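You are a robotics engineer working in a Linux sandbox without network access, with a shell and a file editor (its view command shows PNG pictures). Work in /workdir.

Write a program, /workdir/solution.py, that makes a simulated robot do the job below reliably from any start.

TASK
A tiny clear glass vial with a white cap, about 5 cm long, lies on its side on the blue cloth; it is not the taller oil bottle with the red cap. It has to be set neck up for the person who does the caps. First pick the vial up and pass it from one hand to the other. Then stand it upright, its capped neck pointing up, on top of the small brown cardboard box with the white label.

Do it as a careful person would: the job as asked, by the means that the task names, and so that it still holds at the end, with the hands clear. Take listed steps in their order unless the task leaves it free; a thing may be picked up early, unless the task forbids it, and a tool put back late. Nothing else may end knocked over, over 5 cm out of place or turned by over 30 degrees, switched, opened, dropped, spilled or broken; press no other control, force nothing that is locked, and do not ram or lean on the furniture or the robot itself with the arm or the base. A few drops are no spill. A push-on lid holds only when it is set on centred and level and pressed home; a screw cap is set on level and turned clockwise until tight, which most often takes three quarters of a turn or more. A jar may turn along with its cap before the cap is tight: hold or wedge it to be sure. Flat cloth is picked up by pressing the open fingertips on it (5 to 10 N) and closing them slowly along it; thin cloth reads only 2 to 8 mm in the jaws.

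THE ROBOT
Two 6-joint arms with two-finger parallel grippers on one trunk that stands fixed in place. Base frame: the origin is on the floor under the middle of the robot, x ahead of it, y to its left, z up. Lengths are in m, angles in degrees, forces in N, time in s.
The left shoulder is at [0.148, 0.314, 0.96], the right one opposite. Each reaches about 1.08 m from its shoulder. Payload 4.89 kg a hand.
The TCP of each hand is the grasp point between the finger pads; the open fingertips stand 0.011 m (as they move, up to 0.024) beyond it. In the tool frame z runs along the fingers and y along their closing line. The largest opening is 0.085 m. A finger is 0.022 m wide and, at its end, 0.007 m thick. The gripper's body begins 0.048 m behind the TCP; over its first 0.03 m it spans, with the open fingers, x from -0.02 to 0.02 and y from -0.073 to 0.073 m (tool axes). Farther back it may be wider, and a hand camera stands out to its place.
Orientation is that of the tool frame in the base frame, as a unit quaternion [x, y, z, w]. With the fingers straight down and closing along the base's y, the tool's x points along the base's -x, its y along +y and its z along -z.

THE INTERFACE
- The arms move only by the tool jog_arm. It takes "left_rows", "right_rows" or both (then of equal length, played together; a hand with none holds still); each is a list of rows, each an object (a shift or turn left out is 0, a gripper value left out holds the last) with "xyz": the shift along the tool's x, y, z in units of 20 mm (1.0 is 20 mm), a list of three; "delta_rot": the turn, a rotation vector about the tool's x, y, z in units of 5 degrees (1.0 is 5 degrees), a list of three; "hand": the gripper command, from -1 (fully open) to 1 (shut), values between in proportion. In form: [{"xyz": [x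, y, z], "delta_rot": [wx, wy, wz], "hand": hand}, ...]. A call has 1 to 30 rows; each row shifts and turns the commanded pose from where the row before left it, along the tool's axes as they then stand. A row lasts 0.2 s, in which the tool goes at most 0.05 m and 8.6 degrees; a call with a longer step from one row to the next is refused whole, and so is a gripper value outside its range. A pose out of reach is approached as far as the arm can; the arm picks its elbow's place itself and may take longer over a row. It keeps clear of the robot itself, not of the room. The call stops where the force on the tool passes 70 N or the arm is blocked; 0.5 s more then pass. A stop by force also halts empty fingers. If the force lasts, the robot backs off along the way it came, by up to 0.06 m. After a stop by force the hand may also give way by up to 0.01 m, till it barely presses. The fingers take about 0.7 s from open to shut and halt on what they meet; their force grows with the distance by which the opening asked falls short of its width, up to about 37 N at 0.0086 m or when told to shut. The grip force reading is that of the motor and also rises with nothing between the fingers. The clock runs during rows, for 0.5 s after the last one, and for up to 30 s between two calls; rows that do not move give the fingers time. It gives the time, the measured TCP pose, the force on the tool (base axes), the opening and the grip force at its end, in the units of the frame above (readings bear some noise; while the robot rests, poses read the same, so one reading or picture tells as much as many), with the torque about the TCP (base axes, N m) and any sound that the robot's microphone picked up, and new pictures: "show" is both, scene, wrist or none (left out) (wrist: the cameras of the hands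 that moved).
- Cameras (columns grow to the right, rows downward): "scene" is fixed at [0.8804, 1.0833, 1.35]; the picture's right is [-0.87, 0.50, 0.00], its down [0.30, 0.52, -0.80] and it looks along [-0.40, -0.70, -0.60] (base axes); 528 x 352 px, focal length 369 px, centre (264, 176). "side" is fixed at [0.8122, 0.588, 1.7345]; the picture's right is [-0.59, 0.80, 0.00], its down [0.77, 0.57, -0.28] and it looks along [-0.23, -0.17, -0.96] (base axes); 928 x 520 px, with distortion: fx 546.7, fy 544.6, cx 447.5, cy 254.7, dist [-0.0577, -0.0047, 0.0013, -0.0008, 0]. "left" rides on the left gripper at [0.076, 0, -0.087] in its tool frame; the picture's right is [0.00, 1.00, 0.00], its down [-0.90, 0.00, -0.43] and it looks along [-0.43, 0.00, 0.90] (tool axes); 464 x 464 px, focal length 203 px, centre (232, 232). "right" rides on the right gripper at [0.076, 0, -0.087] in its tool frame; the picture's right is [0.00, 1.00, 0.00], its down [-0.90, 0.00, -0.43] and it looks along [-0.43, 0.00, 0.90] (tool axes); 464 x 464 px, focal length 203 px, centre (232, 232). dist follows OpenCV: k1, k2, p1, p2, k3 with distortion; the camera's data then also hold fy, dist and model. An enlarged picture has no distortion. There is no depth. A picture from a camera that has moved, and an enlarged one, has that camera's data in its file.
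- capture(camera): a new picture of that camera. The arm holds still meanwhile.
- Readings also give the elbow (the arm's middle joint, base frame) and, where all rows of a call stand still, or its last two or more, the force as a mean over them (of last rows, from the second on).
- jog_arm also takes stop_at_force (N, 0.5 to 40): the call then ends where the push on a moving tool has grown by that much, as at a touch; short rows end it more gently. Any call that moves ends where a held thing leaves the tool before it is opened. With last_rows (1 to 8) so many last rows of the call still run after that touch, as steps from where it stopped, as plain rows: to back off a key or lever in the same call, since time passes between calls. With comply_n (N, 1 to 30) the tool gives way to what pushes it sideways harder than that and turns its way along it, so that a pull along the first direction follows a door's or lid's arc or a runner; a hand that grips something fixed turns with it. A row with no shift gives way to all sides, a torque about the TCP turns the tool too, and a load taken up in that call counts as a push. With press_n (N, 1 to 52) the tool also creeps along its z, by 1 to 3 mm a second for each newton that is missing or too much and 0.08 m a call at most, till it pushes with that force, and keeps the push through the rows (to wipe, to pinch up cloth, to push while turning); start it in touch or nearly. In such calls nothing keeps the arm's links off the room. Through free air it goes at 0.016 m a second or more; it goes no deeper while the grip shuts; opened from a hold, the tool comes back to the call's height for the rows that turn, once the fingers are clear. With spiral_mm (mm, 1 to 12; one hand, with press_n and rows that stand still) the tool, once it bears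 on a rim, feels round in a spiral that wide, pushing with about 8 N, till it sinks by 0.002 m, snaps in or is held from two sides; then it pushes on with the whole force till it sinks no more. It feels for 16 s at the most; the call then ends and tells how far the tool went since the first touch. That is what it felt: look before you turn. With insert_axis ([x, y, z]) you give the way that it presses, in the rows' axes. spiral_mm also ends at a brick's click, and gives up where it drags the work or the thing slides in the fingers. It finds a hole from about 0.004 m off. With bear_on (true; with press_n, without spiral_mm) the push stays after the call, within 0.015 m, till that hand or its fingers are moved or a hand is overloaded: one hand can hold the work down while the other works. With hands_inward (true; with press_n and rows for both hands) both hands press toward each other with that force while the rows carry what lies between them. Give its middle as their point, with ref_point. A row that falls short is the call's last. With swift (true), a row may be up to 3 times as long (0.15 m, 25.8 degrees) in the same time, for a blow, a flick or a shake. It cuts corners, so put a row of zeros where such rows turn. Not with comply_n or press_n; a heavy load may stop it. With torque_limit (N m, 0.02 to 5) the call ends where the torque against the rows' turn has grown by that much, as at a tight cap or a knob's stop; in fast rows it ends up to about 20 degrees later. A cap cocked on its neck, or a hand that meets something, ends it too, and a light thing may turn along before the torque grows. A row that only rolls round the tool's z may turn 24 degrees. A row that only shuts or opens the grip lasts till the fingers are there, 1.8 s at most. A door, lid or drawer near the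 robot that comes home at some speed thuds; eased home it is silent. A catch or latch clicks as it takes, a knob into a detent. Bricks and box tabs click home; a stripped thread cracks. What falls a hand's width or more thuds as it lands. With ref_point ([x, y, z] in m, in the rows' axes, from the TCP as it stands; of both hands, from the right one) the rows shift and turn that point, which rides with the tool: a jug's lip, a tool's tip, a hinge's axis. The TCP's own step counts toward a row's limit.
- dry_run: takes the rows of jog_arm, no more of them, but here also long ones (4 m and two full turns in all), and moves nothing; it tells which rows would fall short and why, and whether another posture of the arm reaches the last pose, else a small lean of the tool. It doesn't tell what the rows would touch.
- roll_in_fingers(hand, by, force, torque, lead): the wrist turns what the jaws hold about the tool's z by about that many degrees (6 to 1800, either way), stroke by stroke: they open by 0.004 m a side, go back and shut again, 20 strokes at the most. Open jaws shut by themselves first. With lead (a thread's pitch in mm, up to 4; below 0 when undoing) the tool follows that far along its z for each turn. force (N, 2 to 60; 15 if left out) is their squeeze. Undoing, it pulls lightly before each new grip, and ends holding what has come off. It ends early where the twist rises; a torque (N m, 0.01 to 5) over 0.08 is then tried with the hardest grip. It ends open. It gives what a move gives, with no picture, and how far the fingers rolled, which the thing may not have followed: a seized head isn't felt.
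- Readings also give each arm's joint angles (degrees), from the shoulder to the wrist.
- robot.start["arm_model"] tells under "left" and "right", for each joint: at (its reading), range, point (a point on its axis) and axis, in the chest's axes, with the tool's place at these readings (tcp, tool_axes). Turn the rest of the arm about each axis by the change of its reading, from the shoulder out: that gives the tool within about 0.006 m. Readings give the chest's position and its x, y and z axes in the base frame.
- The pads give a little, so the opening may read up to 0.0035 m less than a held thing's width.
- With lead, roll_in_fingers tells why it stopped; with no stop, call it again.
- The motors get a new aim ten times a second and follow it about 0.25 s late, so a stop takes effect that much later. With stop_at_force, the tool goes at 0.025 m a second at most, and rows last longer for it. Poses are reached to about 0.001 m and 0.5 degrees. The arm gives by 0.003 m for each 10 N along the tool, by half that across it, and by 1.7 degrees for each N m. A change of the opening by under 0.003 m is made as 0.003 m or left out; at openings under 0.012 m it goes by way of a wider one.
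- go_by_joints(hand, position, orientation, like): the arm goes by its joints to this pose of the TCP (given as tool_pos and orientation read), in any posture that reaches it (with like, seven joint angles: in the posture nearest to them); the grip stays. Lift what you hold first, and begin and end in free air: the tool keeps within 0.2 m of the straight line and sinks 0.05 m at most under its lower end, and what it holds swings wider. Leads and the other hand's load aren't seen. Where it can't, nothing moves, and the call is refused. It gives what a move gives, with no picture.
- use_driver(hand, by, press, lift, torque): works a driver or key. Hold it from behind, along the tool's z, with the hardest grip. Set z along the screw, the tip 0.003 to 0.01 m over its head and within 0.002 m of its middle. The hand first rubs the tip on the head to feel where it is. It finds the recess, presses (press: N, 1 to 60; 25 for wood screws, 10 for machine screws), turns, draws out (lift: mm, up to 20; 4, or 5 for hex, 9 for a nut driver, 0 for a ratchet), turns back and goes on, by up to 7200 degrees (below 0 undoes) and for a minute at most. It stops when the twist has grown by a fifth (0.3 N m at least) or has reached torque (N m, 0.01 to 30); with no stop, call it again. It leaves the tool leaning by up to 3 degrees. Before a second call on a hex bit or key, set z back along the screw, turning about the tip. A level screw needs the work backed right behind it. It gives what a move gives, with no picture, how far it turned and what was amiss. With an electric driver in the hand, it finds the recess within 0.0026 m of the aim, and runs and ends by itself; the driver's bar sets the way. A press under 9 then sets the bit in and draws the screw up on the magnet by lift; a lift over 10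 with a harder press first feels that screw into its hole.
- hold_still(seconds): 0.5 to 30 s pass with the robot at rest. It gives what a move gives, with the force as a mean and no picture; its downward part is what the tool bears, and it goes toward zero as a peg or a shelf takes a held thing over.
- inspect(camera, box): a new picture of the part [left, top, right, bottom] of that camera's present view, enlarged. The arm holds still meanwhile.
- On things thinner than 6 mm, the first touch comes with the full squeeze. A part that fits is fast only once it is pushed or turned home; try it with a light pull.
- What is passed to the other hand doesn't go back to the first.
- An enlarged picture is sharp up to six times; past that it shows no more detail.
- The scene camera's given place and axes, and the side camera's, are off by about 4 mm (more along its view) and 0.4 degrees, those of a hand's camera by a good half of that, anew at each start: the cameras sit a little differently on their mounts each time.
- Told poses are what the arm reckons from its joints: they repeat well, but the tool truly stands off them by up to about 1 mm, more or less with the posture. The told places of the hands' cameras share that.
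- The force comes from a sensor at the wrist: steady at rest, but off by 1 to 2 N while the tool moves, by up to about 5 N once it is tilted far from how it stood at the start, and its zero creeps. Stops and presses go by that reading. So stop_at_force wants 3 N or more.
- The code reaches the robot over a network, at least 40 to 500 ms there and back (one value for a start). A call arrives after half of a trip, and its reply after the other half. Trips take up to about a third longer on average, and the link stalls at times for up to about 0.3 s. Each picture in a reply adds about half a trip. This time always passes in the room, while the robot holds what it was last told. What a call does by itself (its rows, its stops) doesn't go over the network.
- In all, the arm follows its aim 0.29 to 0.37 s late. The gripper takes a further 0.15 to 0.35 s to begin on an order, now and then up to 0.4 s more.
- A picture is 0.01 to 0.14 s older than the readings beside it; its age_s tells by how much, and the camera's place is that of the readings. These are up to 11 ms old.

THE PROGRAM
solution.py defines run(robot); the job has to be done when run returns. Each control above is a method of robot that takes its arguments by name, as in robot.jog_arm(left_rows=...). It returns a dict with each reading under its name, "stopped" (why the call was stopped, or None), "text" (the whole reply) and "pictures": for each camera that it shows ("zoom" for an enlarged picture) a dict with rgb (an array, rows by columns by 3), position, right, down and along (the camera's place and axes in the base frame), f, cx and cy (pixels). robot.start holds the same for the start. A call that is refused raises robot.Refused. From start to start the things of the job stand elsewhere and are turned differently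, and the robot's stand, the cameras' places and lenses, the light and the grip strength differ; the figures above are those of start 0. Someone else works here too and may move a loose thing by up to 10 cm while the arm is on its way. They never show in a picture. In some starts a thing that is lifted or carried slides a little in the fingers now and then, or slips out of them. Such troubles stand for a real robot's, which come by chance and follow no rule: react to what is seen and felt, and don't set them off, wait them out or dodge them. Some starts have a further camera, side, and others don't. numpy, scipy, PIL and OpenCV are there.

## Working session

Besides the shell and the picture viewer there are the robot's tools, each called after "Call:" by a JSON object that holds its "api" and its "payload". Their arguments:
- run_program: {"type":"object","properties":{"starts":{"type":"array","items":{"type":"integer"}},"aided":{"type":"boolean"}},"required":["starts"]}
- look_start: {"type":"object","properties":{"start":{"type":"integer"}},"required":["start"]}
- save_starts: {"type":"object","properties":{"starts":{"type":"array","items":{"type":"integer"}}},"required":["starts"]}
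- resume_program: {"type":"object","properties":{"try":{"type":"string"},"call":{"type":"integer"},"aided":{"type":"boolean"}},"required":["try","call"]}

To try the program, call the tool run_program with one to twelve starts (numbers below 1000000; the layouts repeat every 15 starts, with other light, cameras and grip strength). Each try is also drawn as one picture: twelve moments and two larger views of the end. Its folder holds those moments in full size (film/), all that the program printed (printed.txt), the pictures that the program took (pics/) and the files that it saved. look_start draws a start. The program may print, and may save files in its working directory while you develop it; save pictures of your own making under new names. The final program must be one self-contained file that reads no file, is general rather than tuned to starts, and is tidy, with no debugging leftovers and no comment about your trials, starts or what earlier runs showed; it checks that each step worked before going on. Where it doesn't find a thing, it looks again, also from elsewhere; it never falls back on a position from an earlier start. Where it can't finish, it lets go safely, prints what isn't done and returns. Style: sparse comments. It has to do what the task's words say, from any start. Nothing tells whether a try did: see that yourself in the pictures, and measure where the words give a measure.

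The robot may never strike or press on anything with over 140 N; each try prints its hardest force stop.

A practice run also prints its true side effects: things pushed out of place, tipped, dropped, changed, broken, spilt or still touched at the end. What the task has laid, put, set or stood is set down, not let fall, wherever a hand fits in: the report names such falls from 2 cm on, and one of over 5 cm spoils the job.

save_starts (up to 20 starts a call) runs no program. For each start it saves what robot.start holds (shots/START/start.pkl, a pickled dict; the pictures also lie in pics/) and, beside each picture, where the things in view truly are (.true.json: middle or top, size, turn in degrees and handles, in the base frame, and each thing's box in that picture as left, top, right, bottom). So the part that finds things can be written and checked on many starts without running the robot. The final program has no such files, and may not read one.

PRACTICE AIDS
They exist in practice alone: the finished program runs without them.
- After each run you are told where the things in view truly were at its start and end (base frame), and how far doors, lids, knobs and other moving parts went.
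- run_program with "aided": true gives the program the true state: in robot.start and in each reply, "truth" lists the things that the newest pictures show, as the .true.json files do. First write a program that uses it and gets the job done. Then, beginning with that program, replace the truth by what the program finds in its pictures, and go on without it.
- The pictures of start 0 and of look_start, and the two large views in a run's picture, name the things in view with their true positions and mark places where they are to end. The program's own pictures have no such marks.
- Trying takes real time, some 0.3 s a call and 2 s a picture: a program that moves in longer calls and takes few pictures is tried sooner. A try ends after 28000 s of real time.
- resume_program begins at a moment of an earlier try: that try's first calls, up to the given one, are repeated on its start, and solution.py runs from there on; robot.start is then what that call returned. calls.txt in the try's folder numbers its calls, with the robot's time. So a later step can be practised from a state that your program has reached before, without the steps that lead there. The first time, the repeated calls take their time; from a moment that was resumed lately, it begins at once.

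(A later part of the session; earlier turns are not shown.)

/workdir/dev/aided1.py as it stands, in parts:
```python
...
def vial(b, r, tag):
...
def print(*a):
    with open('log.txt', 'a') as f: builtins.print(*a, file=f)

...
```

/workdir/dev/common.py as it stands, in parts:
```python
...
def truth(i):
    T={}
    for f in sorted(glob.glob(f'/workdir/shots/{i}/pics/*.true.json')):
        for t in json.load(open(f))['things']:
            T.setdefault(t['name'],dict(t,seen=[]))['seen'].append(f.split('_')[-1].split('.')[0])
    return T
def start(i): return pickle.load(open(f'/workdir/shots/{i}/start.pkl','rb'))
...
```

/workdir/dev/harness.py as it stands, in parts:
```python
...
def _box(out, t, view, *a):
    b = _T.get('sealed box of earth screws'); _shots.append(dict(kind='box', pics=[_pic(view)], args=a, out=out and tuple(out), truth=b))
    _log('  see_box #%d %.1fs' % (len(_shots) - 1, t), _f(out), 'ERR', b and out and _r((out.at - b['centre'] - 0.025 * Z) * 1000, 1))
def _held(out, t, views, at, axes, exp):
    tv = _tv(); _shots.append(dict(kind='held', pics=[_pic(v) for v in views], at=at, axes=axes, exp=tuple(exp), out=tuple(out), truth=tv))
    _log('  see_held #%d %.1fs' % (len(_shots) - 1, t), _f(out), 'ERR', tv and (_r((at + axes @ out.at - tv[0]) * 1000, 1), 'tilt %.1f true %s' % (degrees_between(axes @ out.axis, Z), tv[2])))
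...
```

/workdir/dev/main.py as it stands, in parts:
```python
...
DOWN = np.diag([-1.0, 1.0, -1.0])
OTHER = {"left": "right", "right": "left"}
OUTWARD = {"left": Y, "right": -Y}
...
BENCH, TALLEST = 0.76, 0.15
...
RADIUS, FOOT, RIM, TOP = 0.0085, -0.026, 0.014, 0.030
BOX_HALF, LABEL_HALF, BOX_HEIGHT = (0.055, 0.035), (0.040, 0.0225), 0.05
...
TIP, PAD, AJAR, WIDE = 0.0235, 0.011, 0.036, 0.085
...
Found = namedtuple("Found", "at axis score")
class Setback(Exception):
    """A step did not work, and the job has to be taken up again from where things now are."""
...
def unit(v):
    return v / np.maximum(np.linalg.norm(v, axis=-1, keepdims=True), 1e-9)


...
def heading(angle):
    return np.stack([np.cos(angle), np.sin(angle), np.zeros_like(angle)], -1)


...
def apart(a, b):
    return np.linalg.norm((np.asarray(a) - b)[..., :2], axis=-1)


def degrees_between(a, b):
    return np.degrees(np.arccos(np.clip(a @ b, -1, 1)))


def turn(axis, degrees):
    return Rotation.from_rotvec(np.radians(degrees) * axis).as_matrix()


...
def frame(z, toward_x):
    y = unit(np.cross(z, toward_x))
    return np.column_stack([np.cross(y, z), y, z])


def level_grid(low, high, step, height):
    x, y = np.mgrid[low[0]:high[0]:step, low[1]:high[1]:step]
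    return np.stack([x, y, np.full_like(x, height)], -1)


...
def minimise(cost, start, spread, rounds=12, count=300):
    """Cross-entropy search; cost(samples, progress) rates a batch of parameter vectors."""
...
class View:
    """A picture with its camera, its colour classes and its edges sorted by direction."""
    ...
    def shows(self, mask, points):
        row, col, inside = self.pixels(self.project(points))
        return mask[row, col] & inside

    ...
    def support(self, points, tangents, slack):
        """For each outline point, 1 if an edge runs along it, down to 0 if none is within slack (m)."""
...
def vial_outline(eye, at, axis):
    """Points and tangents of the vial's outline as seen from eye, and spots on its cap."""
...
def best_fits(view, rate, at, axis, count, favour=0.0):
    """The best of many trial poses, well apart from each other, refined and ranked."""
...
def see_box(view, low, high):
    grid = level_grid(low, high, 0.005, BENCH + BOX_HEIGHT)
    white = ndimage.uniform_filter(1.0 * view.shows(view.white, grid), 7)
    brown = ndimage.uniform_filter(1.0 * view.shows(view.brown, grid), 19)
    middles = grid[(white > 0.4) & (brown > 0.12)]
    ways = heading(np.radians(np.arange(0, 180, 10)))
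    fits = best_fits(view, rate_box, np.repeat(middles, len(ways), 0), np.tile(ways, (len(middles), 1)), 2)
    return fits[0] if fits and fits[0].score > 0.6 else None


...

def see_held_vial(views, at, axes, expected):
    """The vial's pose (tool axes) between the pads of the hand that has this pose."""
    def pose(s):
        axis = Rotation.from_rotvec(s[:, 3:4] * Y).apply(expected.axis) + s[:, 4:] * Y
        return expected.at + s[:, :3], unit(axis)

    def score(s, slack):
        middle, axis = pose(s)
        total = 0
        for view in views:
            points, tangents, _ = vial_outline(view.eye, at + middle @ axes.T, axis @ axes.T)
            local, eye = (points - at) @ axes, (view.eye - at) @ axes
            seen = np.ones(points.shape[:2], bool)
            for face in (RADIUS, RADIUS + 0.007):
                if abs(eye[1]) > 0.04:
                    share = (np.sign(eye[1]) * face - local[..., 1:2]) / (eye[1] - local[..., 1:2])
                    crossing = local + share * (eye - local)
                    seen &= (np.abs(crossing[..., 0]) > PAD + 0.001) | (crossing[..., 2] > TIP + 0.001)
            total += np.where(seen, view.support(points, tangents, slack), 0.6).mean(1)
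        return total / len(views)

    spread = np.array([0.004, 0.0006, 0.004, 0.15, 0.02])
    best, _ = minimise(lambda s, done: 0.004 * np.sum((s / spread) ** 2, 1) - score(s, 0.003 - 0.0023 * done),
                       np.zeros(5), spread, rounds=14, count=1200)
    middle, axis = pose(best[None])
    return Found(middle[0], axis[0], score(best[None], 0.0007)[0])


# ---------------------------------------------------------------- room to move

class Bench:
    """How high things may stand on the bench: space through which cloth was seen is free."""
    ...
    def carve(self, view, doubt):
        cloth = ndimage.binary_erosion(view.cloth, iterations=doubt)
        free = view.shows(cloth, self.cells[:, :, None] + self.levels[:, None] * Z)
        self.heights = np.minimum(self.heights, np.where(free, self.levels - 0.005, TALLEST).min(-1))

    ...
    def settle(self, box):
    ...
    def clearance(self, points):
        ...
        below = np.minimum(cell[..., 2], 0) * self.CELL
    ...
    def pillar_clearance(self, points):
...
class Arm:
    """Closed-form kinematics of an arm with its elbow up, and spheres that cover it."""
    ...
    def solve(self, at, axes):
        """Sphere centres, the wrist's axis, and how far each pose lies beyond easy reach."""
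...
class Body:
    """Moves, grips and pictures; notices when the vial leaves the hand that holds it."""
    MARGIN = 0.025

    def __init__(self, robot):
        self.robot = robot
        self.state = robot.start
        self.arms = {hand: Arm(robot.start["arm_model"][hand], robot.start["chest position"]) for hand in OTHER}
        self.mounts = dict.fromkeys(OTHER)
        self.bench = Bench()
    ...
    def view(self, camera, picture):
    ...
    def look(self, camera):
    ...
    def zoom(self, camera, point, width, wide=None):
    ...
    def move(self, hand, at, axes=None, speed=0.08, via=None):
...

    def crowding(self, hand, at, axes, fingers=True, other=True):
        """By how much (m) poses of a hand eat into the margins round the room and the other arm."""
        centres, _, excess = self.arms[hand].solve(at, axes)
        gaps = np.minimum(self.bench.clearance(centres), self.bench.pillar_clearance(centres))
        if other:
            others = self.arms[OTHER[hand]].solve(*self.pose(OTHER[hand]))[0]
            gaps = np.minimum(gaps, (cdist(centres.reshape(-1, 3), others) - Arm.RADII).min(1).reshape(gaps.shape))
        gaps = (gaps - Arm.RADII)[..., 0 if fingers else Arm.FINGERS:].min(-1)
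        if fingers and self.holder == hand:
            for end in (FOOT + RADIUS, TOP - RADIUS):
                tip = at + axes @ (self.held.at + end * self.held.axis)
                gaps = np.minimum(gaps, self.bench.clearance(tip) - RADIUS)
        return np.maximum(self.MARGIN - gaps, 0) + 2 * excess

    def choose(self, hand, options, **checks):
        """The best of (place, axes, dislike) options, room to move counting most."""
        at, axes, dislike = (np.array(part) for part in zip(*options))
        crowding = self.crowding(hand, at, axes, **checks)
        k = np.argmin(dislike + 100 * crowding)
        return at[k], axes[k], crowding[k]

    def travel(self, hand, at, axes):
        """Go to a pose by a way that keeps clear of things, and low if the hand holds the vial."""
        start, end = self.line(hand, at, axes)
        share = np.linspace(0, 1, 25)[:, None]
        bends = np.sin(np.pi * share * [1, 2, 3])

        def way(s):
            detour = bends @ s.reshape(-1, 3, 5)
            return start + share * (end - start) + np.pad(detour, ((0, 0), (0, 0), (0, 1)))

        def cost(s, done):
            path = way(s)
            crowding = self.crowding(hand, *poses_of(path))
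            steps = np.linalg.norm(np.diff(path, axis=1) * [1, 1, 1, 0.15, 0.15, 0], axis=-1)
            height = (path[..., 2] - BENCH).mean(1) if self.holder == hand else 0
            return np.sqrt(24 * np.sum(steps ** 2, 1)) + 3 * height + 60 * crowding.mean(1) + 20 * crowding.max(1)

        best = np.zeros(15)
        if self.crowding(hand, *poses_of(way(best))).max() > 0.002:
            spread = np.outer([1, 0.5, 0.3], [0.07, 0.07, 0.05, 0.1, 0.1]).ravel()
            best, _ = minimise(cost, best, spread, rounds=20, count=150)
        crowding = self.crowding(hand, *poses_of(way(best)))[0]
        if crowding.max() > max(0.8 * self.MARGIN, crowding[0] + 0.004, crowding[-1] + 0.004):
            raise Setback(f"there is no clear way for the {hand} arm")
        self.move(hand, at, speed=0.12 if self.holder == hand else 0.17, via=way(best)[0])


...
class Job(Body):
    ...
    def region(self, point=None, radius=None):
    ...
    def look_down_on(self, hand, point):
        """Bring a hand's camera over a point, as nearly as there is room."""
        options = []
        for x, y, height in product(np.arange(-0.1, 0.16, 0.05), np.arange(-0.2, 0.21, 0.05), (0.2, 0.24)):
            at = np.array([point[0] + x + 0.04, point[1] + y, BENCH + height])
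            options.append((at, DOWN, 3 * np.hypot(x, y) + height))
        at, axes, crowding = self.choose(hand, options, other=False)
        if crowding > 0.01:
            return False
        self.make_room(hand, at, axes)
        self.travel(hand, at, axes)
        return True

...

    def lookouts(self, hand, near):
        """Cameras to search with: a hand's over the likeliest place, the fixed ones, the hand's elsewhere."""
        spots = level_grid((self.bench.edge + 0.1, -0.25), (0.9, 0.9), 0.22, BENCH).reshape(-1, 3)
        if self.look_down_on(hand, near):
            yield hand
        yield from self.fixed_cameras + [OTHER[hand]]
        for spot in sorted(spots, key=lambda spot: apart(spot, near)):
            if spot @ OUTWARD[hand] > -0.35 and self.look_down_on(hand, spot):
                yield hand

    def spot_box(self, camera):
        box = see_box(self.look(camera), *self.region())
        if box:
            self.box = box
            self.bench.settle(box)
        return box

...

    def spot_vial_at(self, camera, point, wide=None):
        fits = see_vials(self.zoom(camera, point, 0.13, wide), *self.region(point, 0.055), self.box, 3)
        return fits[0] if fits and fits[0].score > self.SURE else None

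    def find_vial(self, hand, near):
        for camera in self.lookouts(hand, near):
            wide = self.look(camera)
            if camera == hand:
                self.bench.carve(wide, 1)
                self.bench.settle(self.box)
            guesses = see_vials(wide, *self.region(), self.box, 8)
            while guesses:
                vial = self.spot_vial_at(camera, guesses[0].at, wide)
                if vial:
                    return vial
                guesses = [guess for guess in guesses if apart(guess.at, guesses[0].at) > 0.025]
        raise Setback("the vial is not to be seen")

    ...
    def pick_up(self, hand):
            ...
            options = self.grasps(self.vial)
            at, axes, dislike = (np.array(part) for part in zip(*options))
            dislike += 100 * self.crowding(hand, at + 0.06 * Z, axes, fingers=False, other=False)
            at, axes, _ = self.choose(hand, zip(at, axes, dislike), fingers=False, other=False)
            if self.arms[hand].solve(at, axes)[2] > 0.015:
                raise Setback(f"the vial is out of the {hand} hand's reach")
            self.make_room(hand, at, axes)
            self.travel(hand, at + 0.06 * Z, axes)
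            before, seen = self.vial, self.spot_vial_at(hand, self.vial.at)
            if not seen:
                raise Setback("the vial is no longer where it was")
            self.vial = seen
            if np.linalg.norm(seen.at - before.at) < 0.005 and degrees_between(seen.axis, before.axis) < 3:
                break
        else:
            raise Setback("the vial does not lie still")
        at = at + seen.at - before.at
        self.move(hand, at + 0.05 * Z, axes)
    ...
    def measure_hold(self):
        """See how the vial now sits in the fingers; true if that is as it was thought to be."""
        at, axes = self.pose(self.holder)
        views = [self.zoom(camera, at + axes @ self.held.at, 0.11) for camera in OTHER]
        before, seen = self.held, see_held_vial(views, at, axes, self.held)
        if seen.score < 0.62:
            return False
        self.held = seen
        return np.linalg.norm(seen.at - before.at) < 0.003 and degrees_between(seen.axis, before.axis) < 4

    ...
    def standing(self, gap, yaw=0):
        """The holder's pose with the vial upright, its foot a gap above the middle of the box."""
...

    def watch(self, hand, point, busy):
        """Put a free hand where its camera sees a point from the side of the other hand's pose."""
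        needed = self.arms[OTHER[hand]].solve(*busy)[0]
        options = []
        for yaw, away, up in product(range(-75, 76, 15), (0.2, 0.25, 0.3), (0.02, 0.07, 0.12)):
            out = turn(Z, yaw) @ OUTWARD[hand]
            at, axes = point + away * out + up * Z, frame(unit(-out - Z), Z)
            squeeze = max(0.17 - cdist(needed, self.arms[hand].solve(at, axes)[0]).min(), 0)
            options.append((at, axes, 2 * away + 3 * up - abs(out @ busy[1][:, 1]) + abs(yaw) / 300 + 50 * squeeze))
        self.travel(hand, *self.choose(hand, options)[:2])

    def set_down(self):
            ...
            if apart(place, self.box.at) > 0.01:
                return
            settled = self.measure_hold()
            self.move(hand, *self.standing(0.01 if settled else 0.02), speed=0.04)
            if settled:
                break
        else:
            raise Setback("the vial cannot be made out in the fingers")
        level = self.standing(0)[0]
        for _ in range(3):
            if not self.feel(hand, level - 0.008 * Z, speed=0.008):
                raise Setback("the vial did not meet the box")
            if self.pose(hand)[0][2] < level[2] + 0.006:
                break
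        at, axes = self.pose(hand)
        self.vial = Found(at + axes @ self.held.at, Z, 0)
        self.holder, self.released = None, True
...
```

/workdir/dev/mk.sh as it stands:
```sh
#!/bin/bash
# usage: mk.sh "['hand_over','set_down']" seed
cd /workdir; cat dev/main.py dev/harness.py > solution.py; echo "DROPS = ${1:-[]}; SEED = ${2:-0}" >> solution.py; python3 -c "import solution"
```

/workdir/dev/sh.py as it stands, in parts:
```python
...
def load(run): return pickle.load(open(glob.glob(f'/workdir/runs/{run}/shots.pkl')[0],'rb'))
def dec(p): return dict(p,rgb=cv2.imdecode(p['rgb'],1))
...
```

View /tmp/a.png

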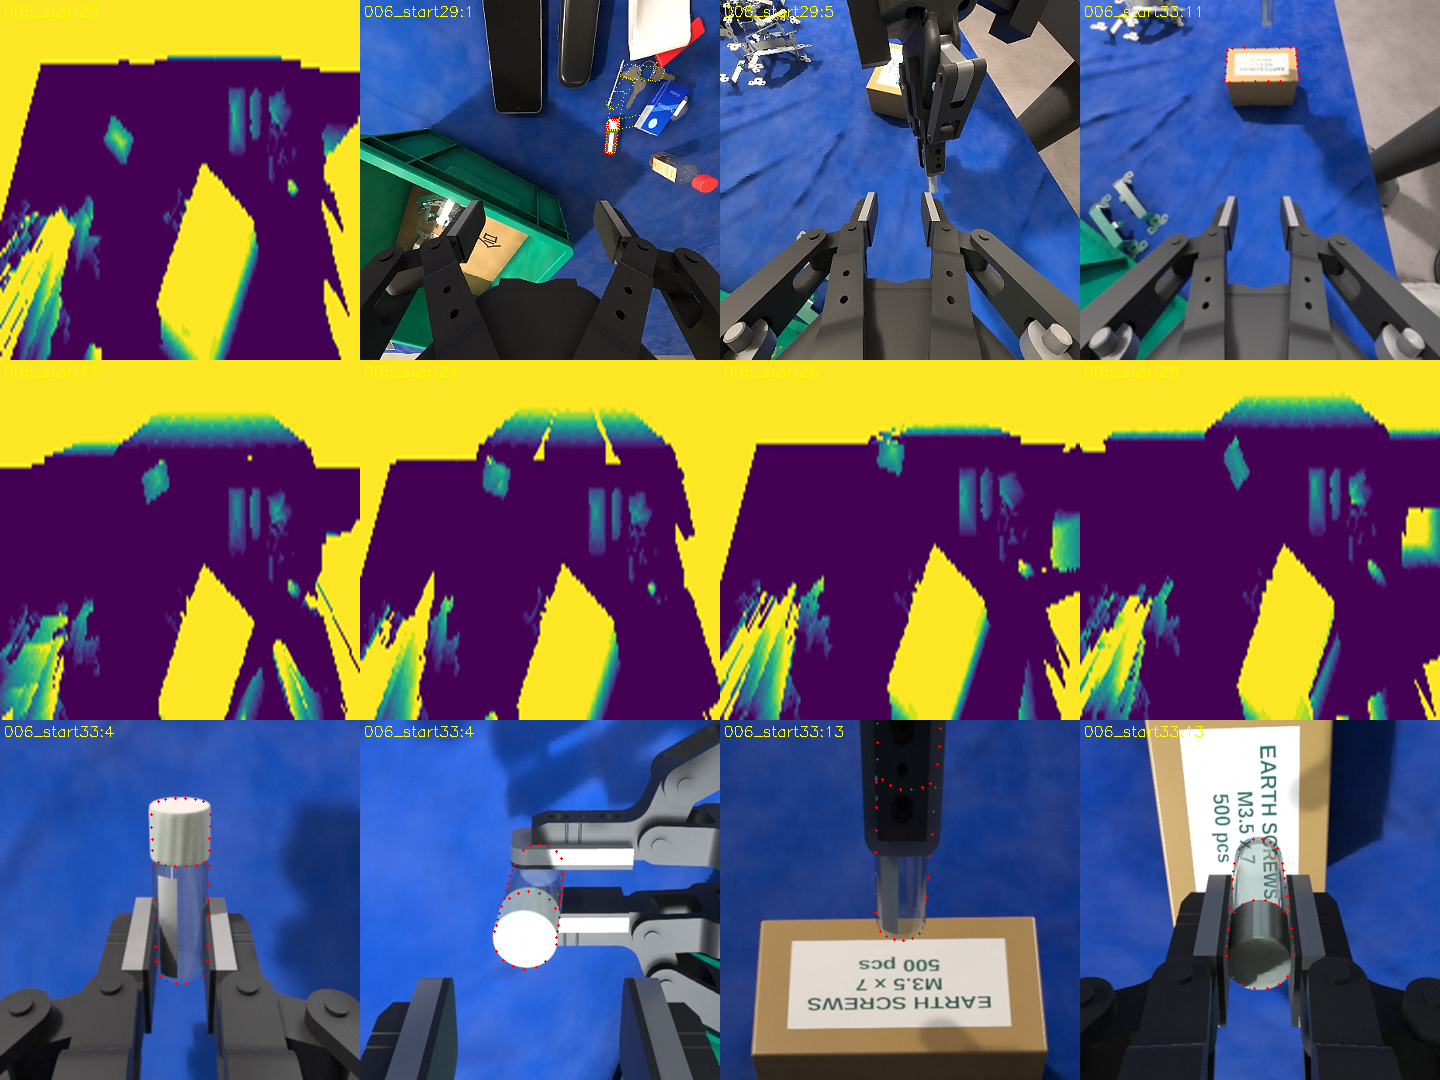

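```bash
cd /workdir/dev && python3 - <<'E'
s=open('main.py').read()
a=s.index('def see_held_vial'); b=s.index('# ---------------------------------------------------------------- room to move')
s=s[:a]+'''def see_held_vial(own, other, at, axes, expected, doubt):
    """The vial's pose (tool axes) in the hand that has this pose, from its own and the other hand's view."""
    def pose(s):
        axis = Rotation.from_rotvec(s[:, 3:4] * Y).apply(expected.axis) + s[:, 4:5] * Y
        return expected.at + s[:, :3], unit(axis)

    def rate(view, middle, axis, slack):
        points, tangents, _ = vial_outline(view.eye, at + middle @ axes.T, axis @ axes.T)
        local, eye = (points - at) @ axes, (view.eye - at) @ axes
        hidden = np.zeros(points.shape[:2], bool)
        for face in (RADIUS, RADIUS + 0.007) if abs(eye[1]) > 0.04 else ():
            share = (np.sign(eye[1]) * face - local[..., 1:2]) / (eye[1] - local[..., 1:2])
            crossing = local + share * (eye - local)
            hidden |= (np.abs(crossing[..., 0]) < PAD + 0.001) & (crossing[..., 2] < TIP + 0.001)
        return np.where(hidden, 0.6, view.support(points, tangents, slack)).mean(1)

    def score(s, slack):
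        middle, axis = pose(s)
        return (rate(own, middle, axis, slack) + rate(other, middle + s[:, 5:], axis, slack)) / 2

    # The last three values allow for the two arms not quite agreeing on where things are.
    spread = np.array([0.004 * doubt, 0.0006, 0.004 * doubt, 0.15 * doubt, 0.015, 0.0012, 0.0012, 0.0012])
    best, _ = minimise(lambda s, done: 0.004 * np.sum((s / spread) ** 2, 1) - score(s, 0.0035 * 0.13 ** done),
                       np.zeros(8), spread, rounds=16, count=1000 * doubt)
    middle, axis = pose(best[None])
    return Found(middle[0], axis[0], score(best[None], 0.0007)[0])


'''+s[b:]
open('main.py','w').write(s)
h=open('harness.py').read()
h=h.replace("def _held(out, t, views, at, axes, exp):\n","def _held(out, t, own, other, at, axes, exp, doubt):\n    views = own, other\n")
open('harness.py','w').write(h)
E
cat > t5.py <<'E'
from sh import *
import time
rng=np.random.default_rng(1)
for f in sorted(glob.glob('../runs/00[56]*/shots.pkl')):
    for i,s in enumerate(pickle.load(open(f,'rb'))['shots']):
        if s['kind']!='held': continue
        V=sorted([View(dec(p)) for p in s['pics']],key=lambda v:np.linalg.norm((v.eye-s['at'])@s['axes']-[0.076,0,-0.087]))
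        e=Found(*s['exp']); tv=s['truth']; o=[]
        for doubt,d in ((1,0),(1,1),(3,1)):
            if doubt==1 and d: ee=Found(e.at+rng.choice([-1,1])*0.014*e.axis,turn(Y,rng.choice([-1,1])*20)@e.axis,0)
            t=time.time();r=see_held_vial(*V,s['at'],s['axes'],ee if d else e,doubt)
            o+=['| %.2f'%r.score,np.round((s['at']+s['axes']@r.at-tv[0])*1000,1),'%.1f'%(degrees_between(s['axes']@r.axis,Z)-tv[2])]
        print(f[8:-10],i,*o,round(time.time()-t,1))
E
python3 t5.py
```

```text
005_start0 15 | 0.81 [-1.  -0.1 -0.4] -0.3 | 0.53 [ -0.7  11.4 -13.1] -0.1 | 0.81 [-1.  -0.2 -0.5] -0.3 0.7
005_start0 18 | 0.80 [-0.4  0.3  0.1] -0.7 | 0.63 [ 0.7  0.1 13.6] 0.0 | 0.81 [-1.   0.3  0.7] -0.5 0.6
005_start1 4 | 0.78 [-0.4 -1.1  0.4] 0.1 | 0.77 [-0.4 -1.3 -0.2] 0.1 | 0.81 [-0.5 -1.1  0.2] -0.0 0.5
005_start1 7 | 0.82 [-1.5 -0.2  1. ] -0.7 | 0.60 [ 0.2 -0.4 12.2] 4.3 | 0.82 [-1.8 -0.3  1.5] -0.5 0.5
006_start17 4 | 0.80 [ 0.2 -1.1  0.6] -0.2 | 0.80 [ 0.2 -1.1  0.5] -0.3 | 0.78 [ 0.3 -1.2  0.5] -0.2 0.5
006_start17 5 | 0.82 [ 0.2 -1.3  0.4] -0.4 | 0.57 [  0.5 -11.1  10.5] 1.0 | 0.80 [ 0.2 -1.3  0.4] -0.2 0.5
006_start17 6 | 0.82 [ 0.2 -1.3  0.4] -0.7 | 0.55 [  0.5  11.5 -13. ] -2.2 | 0.79 [ 0.6 -1.   0.7] -0.1 0.5
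006_start17 9 | 0.78 [-0.7 -1.4  1.6] 2.9 | 0.63 [  0.7  -1.1 -12.8] 12.0 | 0.77 [-0.6 -1.4  1.5] 3.0 0.6
006_start17 11 | 0.77 [-0.9 -1.6  2.1] -4.8 | 0.60 [-1.1 -0.6 13.6] 10.3 | 0.77 [-1.1 -1.6  2.3] -4.9 0.6
006_start21 4 | 0.78 [ 0.  -1.  -0.6] -0.2 | 0.79 [ 0.1 -0.9 -0.3] 0.4 | 0.79 [ 0.1 -1.  -0.4] -0.2 0.6
006_start21 7 | 0.79 [-1.  -0.7 -0.3] -0.2 | 0.62 [-2.7 -1.2 16.3] 3.6 | 0.80 [-1.5 -0.7  0.7] 0.0 0.6
006_start25 6 | 0.80 [-0.3 -0.6  0.7] -0.3 | 0.79 [-0.1 -0.4  1.5] -0.4 | 0.80 [-0.1 -0.6  0.9] -0.4 0.6
006_start25 9 | 0.79 [-1.4  0.1  1.8] 0.3 | 0.69 [-4.4 -0.3 11.5] 12.8 | 0.79 [-1.6  0.2  2.1] 0.2 0.6
006_start28 4 | 0.80 [ 0.3 -0.5 -0.4] 0.7 | 0.60 [  0.2   9.8 -11.5] 0.1 | 0.81 [ 0.3 -0.3 -0.4] 0.8 0.6
006_start28 5 | 0.81 [ 0.4 -1.1 -0.5] 0.2 | 0.65 [ -0.    9.5 -12.2] 1.0 | 0.81 [ 0.4 -0.4 -0.5] 0.4 0.6
006_start28 8 | 0.77 [-0.6  0.3  0.9] 0.4 | 0.54 [  1.5  -0.7 -13.4] 8.8 | 0.75 [-0.7  0.2  1.3] 2.4 0.6
006_start29 4 | 0.81 [-0.4 -0.8 -0.8] -0.1 | 0.84 [-0.6 -2.8  0.3] -0.2 | 0.80 [-0.4 -0.7 -1. ] -0.2 0.5
006_start33 4 | 0.80 [-0.1 -1.2  0.5] 0.5 | 0.80 [-0.1 -1.1  0.6] 1.0 | 0.79 [-0.  -1.2  0.5] 1.1 0.5
006_start33 5 | 0.80 [ 0.  -1.4  0.3] 0.6 | 0.57 [  0.1 -13.   10.9] -0.2 | 0.81 [ 0.1 -1.4  0.4] 0.6 0.6
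006_start33 13 | 0.79 [-1.7 -0.3  1.8] 1.3 | 0.77 [-2.6 -0.5  4.3] 4.7 | 0.78 [-2.2 -0.5  3.2] 3.6 0.6
```

```bash
cd /workdir/dev && python3 sh.py /tmp/a.png 4 380 006_start17:9,11 006_start21:5 006_start25:8,7 006_start33:10; grep mount ../runs/006_start17/log.txt
```

```text
  mount [0.8, -1.7, 5.7]
  mount [0.9, -1.3, 2.6]
```

View /tmp/a.png

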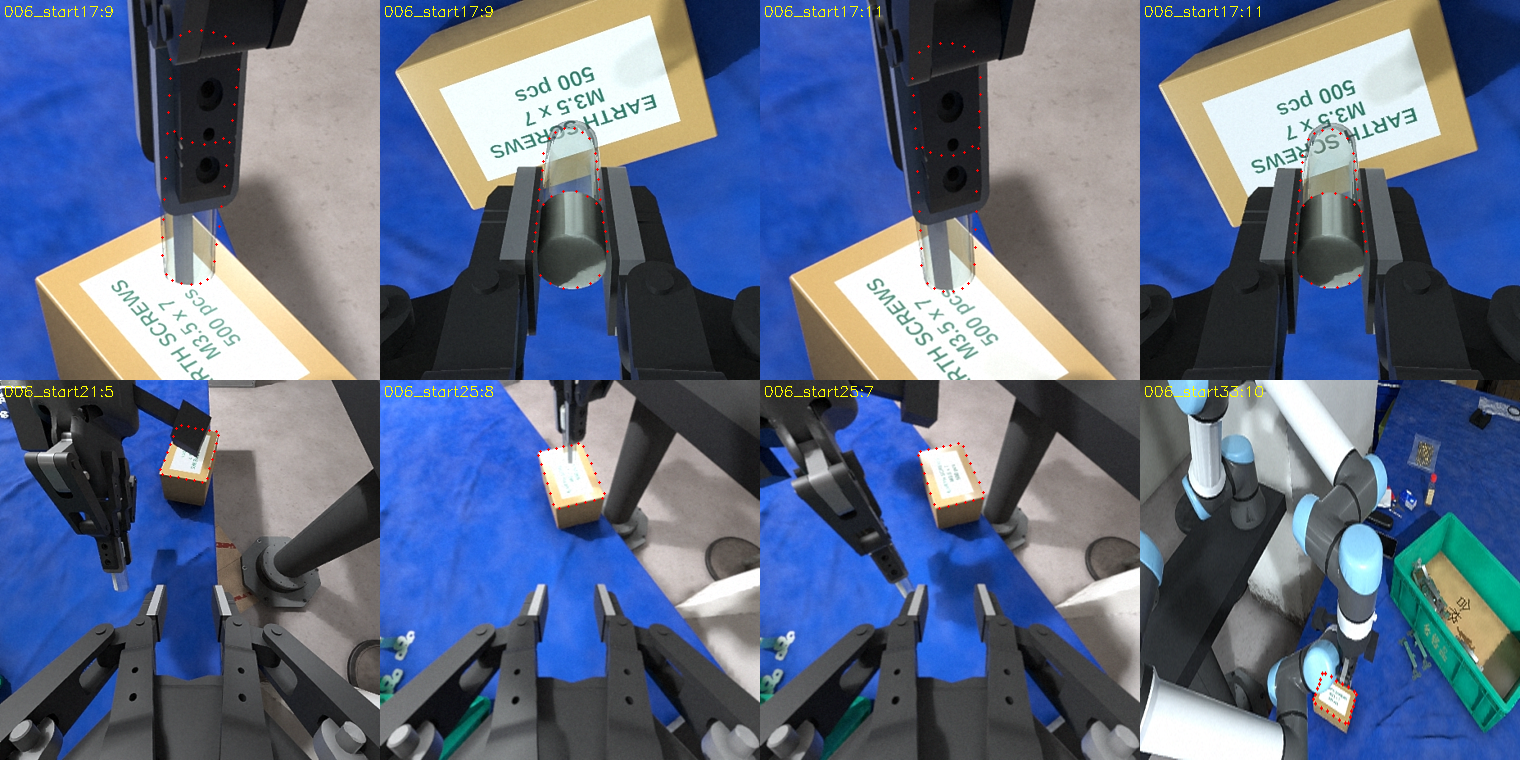

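```bash
cd /workdir/dev && python3 - <<'E'
s=open('main.py').read()
def rep(a,b):
    global s
    assert s.count(a)==1,a
    s=s.replace(a,b)
rep("expected, doubt):","expected):")
rep('''    spread = np.array([0.004 * doubt, 0.0006, 0.004 * doubt, 0.15 * doubt, 0.015, 0.0012, 0.0012, 0.0012])
    best, _ = minimise(lambda s, done: 0.004 * np.sum((s / spread) ** 2, 1) - score(s, 0.0035 * 0.13 ** done),
                       np.zeros(8), spread, rounds=16, count=1000 * doubt)
''','''    usual = np.array([0.003, 0.0006, 0.003, 0.08, 0.015, 0.0012, 0.0012, 0.0012])
    best, _ = minimise(lambda s, done: 0.01 * np.log1p((s / usual) ** 2).sum(1) - score(s, 0.0035 * 0.13 ** done),
                       np.zeros(8), usual * [4, 1, 4, 5, 1, 1, 1, 1], rounds=18, count=3000)
''')
open('main.py','w').write(s)
h=open('harness.py').read()
h=h.replace("exp, doubt):","exp):")
open('harness.py','w').write(h)
E
cat > t6.py <<'E'
from sh import *
def allfits(view,low,high):
    grid = level_grid(low, high, 0.005, BENCH + BOX_HEIGHT)
    white = ndimage.uniform_filter(1.0 * view.shows(view.white, grid), 7)
    brown = ndimage.uniform_filter(1.0 * view.shows(view.brown, grid), 19)
    middles = grid[(white > 0.4) & (brown > 0.12)]
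    ways = heading(np.radians(np.arange(0, 180, 10)))
    return best_fits(view, rate_box, np.repeat(middles, len(ways), 0), np.tile(ways, (len(middles), 1)), 25)
def sc(v,c):
    F=allfits(v,np.array([0.37,-0.55]),Bench.HIGH)
    return '%.2f/%.2f'%(max([f.score for f in F if apart(f.at,c)<0.025],default=0),max([f.score for f in F if apart(f.at,c)>0.08],default=0))
for i in range(20):
    s=start(i);c=np.array(truth(i)['sealed box of earth screws']['centre'])
    print(i,*[k+' '+sc(View(p),c) for k,p in s['pictures'].items()])
for f in sorted(glob.glob('../runs/00[56]*/shots.pkl')):
    D=pickle.load(open(f,'rb'))
    print(f[8:-10],*[sc(View(dec(s['pics'][0])),D['box'][0]) for s in D['shots'][:12] if s['kind']=='box' or s['kind']=='vial' and s['high'][1]>1])
E
python3 t6.py
```

```text
0 scene 0.00/0.50 right 0.74/0.00 left 0.00/0.00 side 0.95/0.46
1 scene 0.91/0.36 right 0.88/0.00 left 0.00/0.00 side 0.92/0.47
2 scene 0.89/0.40 right 0.87/0.00 left 0.39/0.00 side 0.96/0.50
3 scene 0.86/0.47 right 0.92/0.00 left 0.00/0.46 side 0.92/0.43
4 scene 0.89/0.00 right 0.86/0.00 left 0.00/0.00 side 0.92/0.57
5 scene 0.92/0.39 right 0.84/0.00 left 0.00/0.43 side 0.88/0.47
6 scene 0.90/0.46 right 0.88/0.47 left 0.00/0.57 side 0.91/0.49
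7 scene 0.92/0.44 right 0.85/0.00 left 0.59/0.00 side 0.84/0.60
8 scene 0.89/0.35 right 0.71/0.00 left 0.00/0.00 side 0.92/0.42
9 scene 0.92/0.44 right 0.94/0.00 left 0.00/0.34 side 0.68/0.43
10 scene 0.93/0.00 right 0.90/0.00 left 0.00/0.00 side 0.88/0.41
11 scene 0.89/0.43 right 0.87/0.00 left 0.00/0.00 side 0.95/0.48
12 scene 0.87/0.42 right 0.92/0.00 left 0.00/0.40 side 0.90/0.47
13 scene 0.94/0.00 right 0.89/0.35 left 0.43/0.00 side 0.91/0.46
14 scene 0.93/0.47 right 0.92/0.00 left 0.00/0.00 side 0.89/0.47
15 scene 0.86/0.42 right 0.86/0.00 left 0.00/0.00 side 0.91/0.59
16 scene 0.81/0.48 right 0.91/0.00 left 0.00/0.00 side 0.94/0.55
17 scene 0.00/0.45 right 0.90/0.47 left 0.00/0.00 side 0.93/0.45
18 scene 0.93/0.39 right 0.90/0.00 left 0.00/0.00 side 0.94/0.50
19 scene 0.94/0.42 right 0.89/0.37 left 0.38/0.40 side 0.91/0.47
005_start0 0.86/0.00 0.00/0.34 0.94/0.49 0.00/0.50
005_start1 0.80/0.00 0.00/0.39 0.93/0.00 0.90/0.00
006_start17 0.84/0.49 0.00/0.37 0.85/0.00 0.79/0.00 0.79/0.00
006_start21 0.92/0.00 0.00/0.37 0.62/0.00 0.87/0.00
006_start25 0.52/0.00 0.83/0.43 0.00/0.00 0.72/0.00 0.63/0.00
006_start28 0.89/0.00 0.00/0.38 0.92/0.00 0.89/0.00
006_start29 0.91/0.00 0.00/0.36 0.45/0.41 0.00/0.48 0.44/0.41 0.00/0.45 0.48/0.40 0.00/0.45 0.45/0.41
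006_start33 0.92/0.00 0.00/0.42 0.00/0.00 0.00/0.00 0.00/0.00 0.00/0.48 0.68/0.31 0.81/0.00
```

```bash
cd /workdir/dev && grep -n "def see_held_vial\|usual" main.py && python3 - <<'E'
s=open('main.py').read()
def rep(a,b):
    global s
    assert s.count(a)==1,a
    s=s.replace(a,b)
def between(a,b,new):
    global s
    i=s.index(a); j=s.index(b,i); s=s[:i]+new+s[j:]
rep("    return fits[0] if fits and fits[0].score > 0.6 else None\n","    return fits[0] if fits else None\n")
between("    def crowding(self","    def choose(",'''    def arm_clearance(self, hand, points):
        centres = self.arms[hand].solve(*self.pose(hand))[0]
        return (cdist(points.reshape(-1, 3), centres) - Arm.RADII).min(1).reshape(points.shape[:-1])

    def crowding(self, hand, at, axes, fingers=True, other=True):
        """By how much (m) poses of a hand eat into the margins round the room and the other arm."""
        centres, _, excess = self.arms[hand].solve(at, axes)
        gaps = np.minimum(self.bench.clearance(centres), self.bench.pillar_clearance(centres))
        if other:
            gaps = np.minimum(gaps, self.arm_clearance(OTHER[hand], centres) - 0.01)
        gaps = (gaps - Arm.RADII)[..., 0 if fingers else Arm.FINGERS:].min(-1)
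        if fingers and self.holder == hand:
            for end in (FOOT + RADIUS, TOP - RADIUS):
                tip = at + axes @ (self.held.at + end * self.held.axis)
                gaps = np.minimum(gaps, self.bench.clearance(tip) - RADIUS)
        return np.maximum(self.MARGIN - gaps, 0) + 2 * excess

''')
rep('''        if crowding.max() > max(0.8 * self.MARGIN, crowding[0] + 0.004, crowding[-1] + 0.004):
''','''        unavoidable = max(crowding[0], self.crowding(hand, at, axes, other=False))
        if crowding.max() > max(0.8 * self.MARGIN, unavoidable + 0.004):
''')
between("        at, axes, crowding = self.choose(hand, options, other=False)","    def lookouts",'''        at, axes, crowding = self.choose(hand, options, other=OTHER[hand] == self.holder)
        if crowding > 0.01:
            return False
        self.make_room(hand, at, axes)
        self.travel(hand, at, axes)
        return True

    def park(self, hand):
        self.travel(hand, 0.57 * X + 0.42 * OUTWARD[hand] + (BENCH + 0.27) * Z, DOWN)

    def make_room(self, hand, at, axes):
        """Take the other hand to its own side if it is near a pose that this one needs."""
        idle = OTHER[hand]
        gaps = self.arm_clearance(idle, self.arms[hand].solve(at, axes)[0]) - Arm.RADII
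        if idle != self.holder and gaps.min() < 0.05:
            self.park(idle)

''')
between("    def spot_box(","    def spot_vial_at",'''    def scan(self, hand):
        """A hand's picture, which also adds to what is known of the free room."""
        view = self.look(hand)
        self.bench.carve(view, 2)
        self.bench.settle(self.box)
        return view

    def spot_box(self, camera):
        box = see_box(self.look(camera), *self.region())
        unmoved = box and self.box and apart(box.at, self.box.at) < 0.015
        if not box or box.score < (0.5 if unmoved else 0.68):
            return False
        self.box = box
        self.bench.settle(box)
        return True

    def find_box(self, hand):
        if self.spot_box(hand) or self.spot_box(OTHER[hand]):
            return
        near = self.box.at if self.box else self.pose(hand)[0]
        if not any(self.spot_box(camera) for camera in self.lookouts(hand, near)):
            raise Setback("the box is not to be seen")

    def box_stayed(self):
        """Look at the box again; true if it is where it was last seen."""
        place = self.box.at
        if not any(self.spot_box(camera) for camera in [OTHER[self.holder], self.holder] + self.fixed_cameras):
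            self.find_box(self.holder)
            return False
        return apart(place, self.box.at) < 0.015

''')
rep('''            wide = self.look(camera)
            if camera == hand:
                self.bench.carve(wide, 1)
                self.bench.settle(self.box)
''','''            wide = self.scan(hand) if camera == hand else self.look(camera)
''')
rep("self.spot_vial_at(hand, self.vial.at)\n","self.spot_vial_at(hand, self.vial.at, self.scan(hand))\n")
rep('''        views = [self.zoom(camera, at + axes @ self.held.at, 0.11) for camera in OTHER]
        before, seen = self.held, see_held_vial(views, at, axes, self.held)
        if seen.score < 0.62:
''','''        own, other = (self.zoom(hand, at + axes @ self.held.at, 0.11) for hand in (self.holder, OTHER[self.holder]))
        before, seen = self.held, see_held_vial(own, other, at, axes, self.held)
        if seen.score < 0.66:
''')
between("    def watch(","        level = self.standing(0)[0]",'''    def watch(self, hand, point):
        """Put the free hand where its camera sees a point along the closing line of the other."""
        closing = self.pose(OTHER[hand])[1][:, 1]
        options = []
        for yaw, away, up in product(range(-75, 76, 15), (0.15, 0.2, 0.25, 0.3), (0.02, 0.07, 0.12)):
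            out = turn(Z, yaw) @ OUTWARD[hand]
            options.append((point + away * out + up * Z, frame(unit(-out - Z), Z),
                            2 * away + 3 * up - abs(out @ closing) + abs(yaw) / 300))
        self.travel(hand, *self.choose(hand, options)[:2])

    def set_down(self):
        """Stand the held vial on the box; it stays in the hand if the box turns out to have moved."""
        hand, watcher = self.holder, OTHER[self.holder]
        any(self.spot_box(camera) for camera in [hand, watcher] + self.fixed_cameras)
        poses = [self.standing(0.022, yaw) for yaw in range(0, 360, 15)]
        options = [(at, axes, axes[0, 0] / 2 - axes[0, 2] - abs(axes[1, 1])) for at, axes in poses]
        at, axes, _ = self.choose(hand, options, fingers=False, other=False)
        self.make_room(hand, at, axes)
        self.travel(hand, at, axes)
        self.watch(watcher, self.box.at + 0.04 * Z)
        for _ in range(5):
            if not self.box_stayed():
                return
            settled = self.measure_hold()
            self.move(hand, *self.standing(0.01 if settled else 0.02), speed=0.04)
            if settled:
                break
        else:
            raise Setback("the vial cannot be made out in the fingers")
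''')
open('main.py','w').write(s)
E
sed -i 's/,doubt)$/)/; s/((1,0),(1,1),(3,1))/((1,0),(1,1))/' t5.py; python3 t5.py; cd ..; bash dev/mk.sh
```

```text
288:def see_held_vial(own, other, at, axes, expected):
309:    usual = np.array([0.003, 0.0006, 0.003, 0.08, 0.015, 0.0012, 0.0012, 0.0012])
310:    best, _ = minimise(lambda s, done: 0.01 * np.log1p((s / usual) ** 2).sum(1) - score(s, 0.0035 * 0.13 ** done),
311:                       np.zeros(8), usual * [4, 1, 4, 5, 1, 1, 1, 1], rounds=18, count=3000)
005_start0 15 | 0.81 [-1.  -0.  -0.3] -0.3 | 0.81 [-1.  -0.2 -0.5] -0.4 0.9
005_start0 18 | 0.80 [-0.5  0.3  0.1] -0.7 | 0.81 [-0.8  0.3  0.7] -0.7 0.7
005_start1 4 | 0.78 [-0.4 -1.   0.5] 0.0 | 0.79 [-0.4 -1.2  0.2] -0.0 0.7
005_start1 7 | 0.82 [-1.4 -0.2  0.9] -0.7 | 0.82 [-1.6 -0.2  1.2] -0.5 0.7
006_start17 4 | 0.80 [ 0.2 -1.1  0.8] -0.3 | 0.80 [ 0.2 -1.1  0.6] -0.2 0.7
006_start17 5 | 0.82 [ 0.2 -1.2  0.4] -0.5 | 0.81 [ 0.2 -1.2  0.5] -0.4 0.7
006_start17 6 | 0.82 [ 0.2 -1.3  0.5] -0.6 | 0.81 [ 0.5 -1.1  0.5] -0.4 0.7
006_start17 9 | 0.77 [-0.5 -1.4  1.5] 3.1 | 0.77 [-0.4 -1.4  1.3] 3.1 0.6
006_start17 11 | 0.77 [-1.1 -1.6  2.4] -4.9 | 0.77 [-1.2 -1.6  2.5] -4.8 0.7
006_start21 4 | 0.78 [ 0.  -0.9 -0.4] -0.1 | 0.78 [ 0.1 -0.9 -0.4] -0.1 0.7
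006_start21 7 | 0.79 [-1.1 -0.7 -0.1] -0.4 | 0.79 [-1.5 -0.8  1. ] 0.1 0.7
006_start25 6 | 0.80 [-0.3 -0.7  0.6] -0.4 | 0.79 [-0.1 -0.6  1. ] -0.4 0.6
006_start25 9 | 0.79 [-1.4  0.   1.8] 0.2 | 0.79 [-1.6  0.1  2.1] 0.3 0.7
006_start28 4 | 0.78 [ 0.3 -0.1 -0.5] 0.6 | 0.80 [ 0.3 -0.3 -0.4] 0.9 0.6
006_start28 5 | 0.81 [ 0.4 -0.7 -0.5] 0.2 | 0.81 [ 0.5 -0.9 -0.5] 0.1 0.7
006_start28 8 | 0.77 [-0.5  0.3  0.7] 0.2 | 0.75 [-0.6  0.1  1.3] 2.1 0.6
006_start29 4 | 0.82 [-0.4 -0.5 -0.9] -0.5 | 0.79 [-0.4 -0.7 -1. ] -0.4 0.7
006_start33 4 | 0.79 [ 0.1 -1.2  0.7] 0.8 | 0.79 [-0.  -1.1  0.5] 0.9 0.7
006_start33 5 | 0.81 [ 0.1 -1.3  0.4] 0.5 | 0.81 [ 0.1 -1.3  0.4] 0.5 0.7
006_start33 13 | 0.79 [-1.7 -0.3  1.8] 1.4 | 0.77 [-2.1 -0.5  3.4] 3.7 0.7
```

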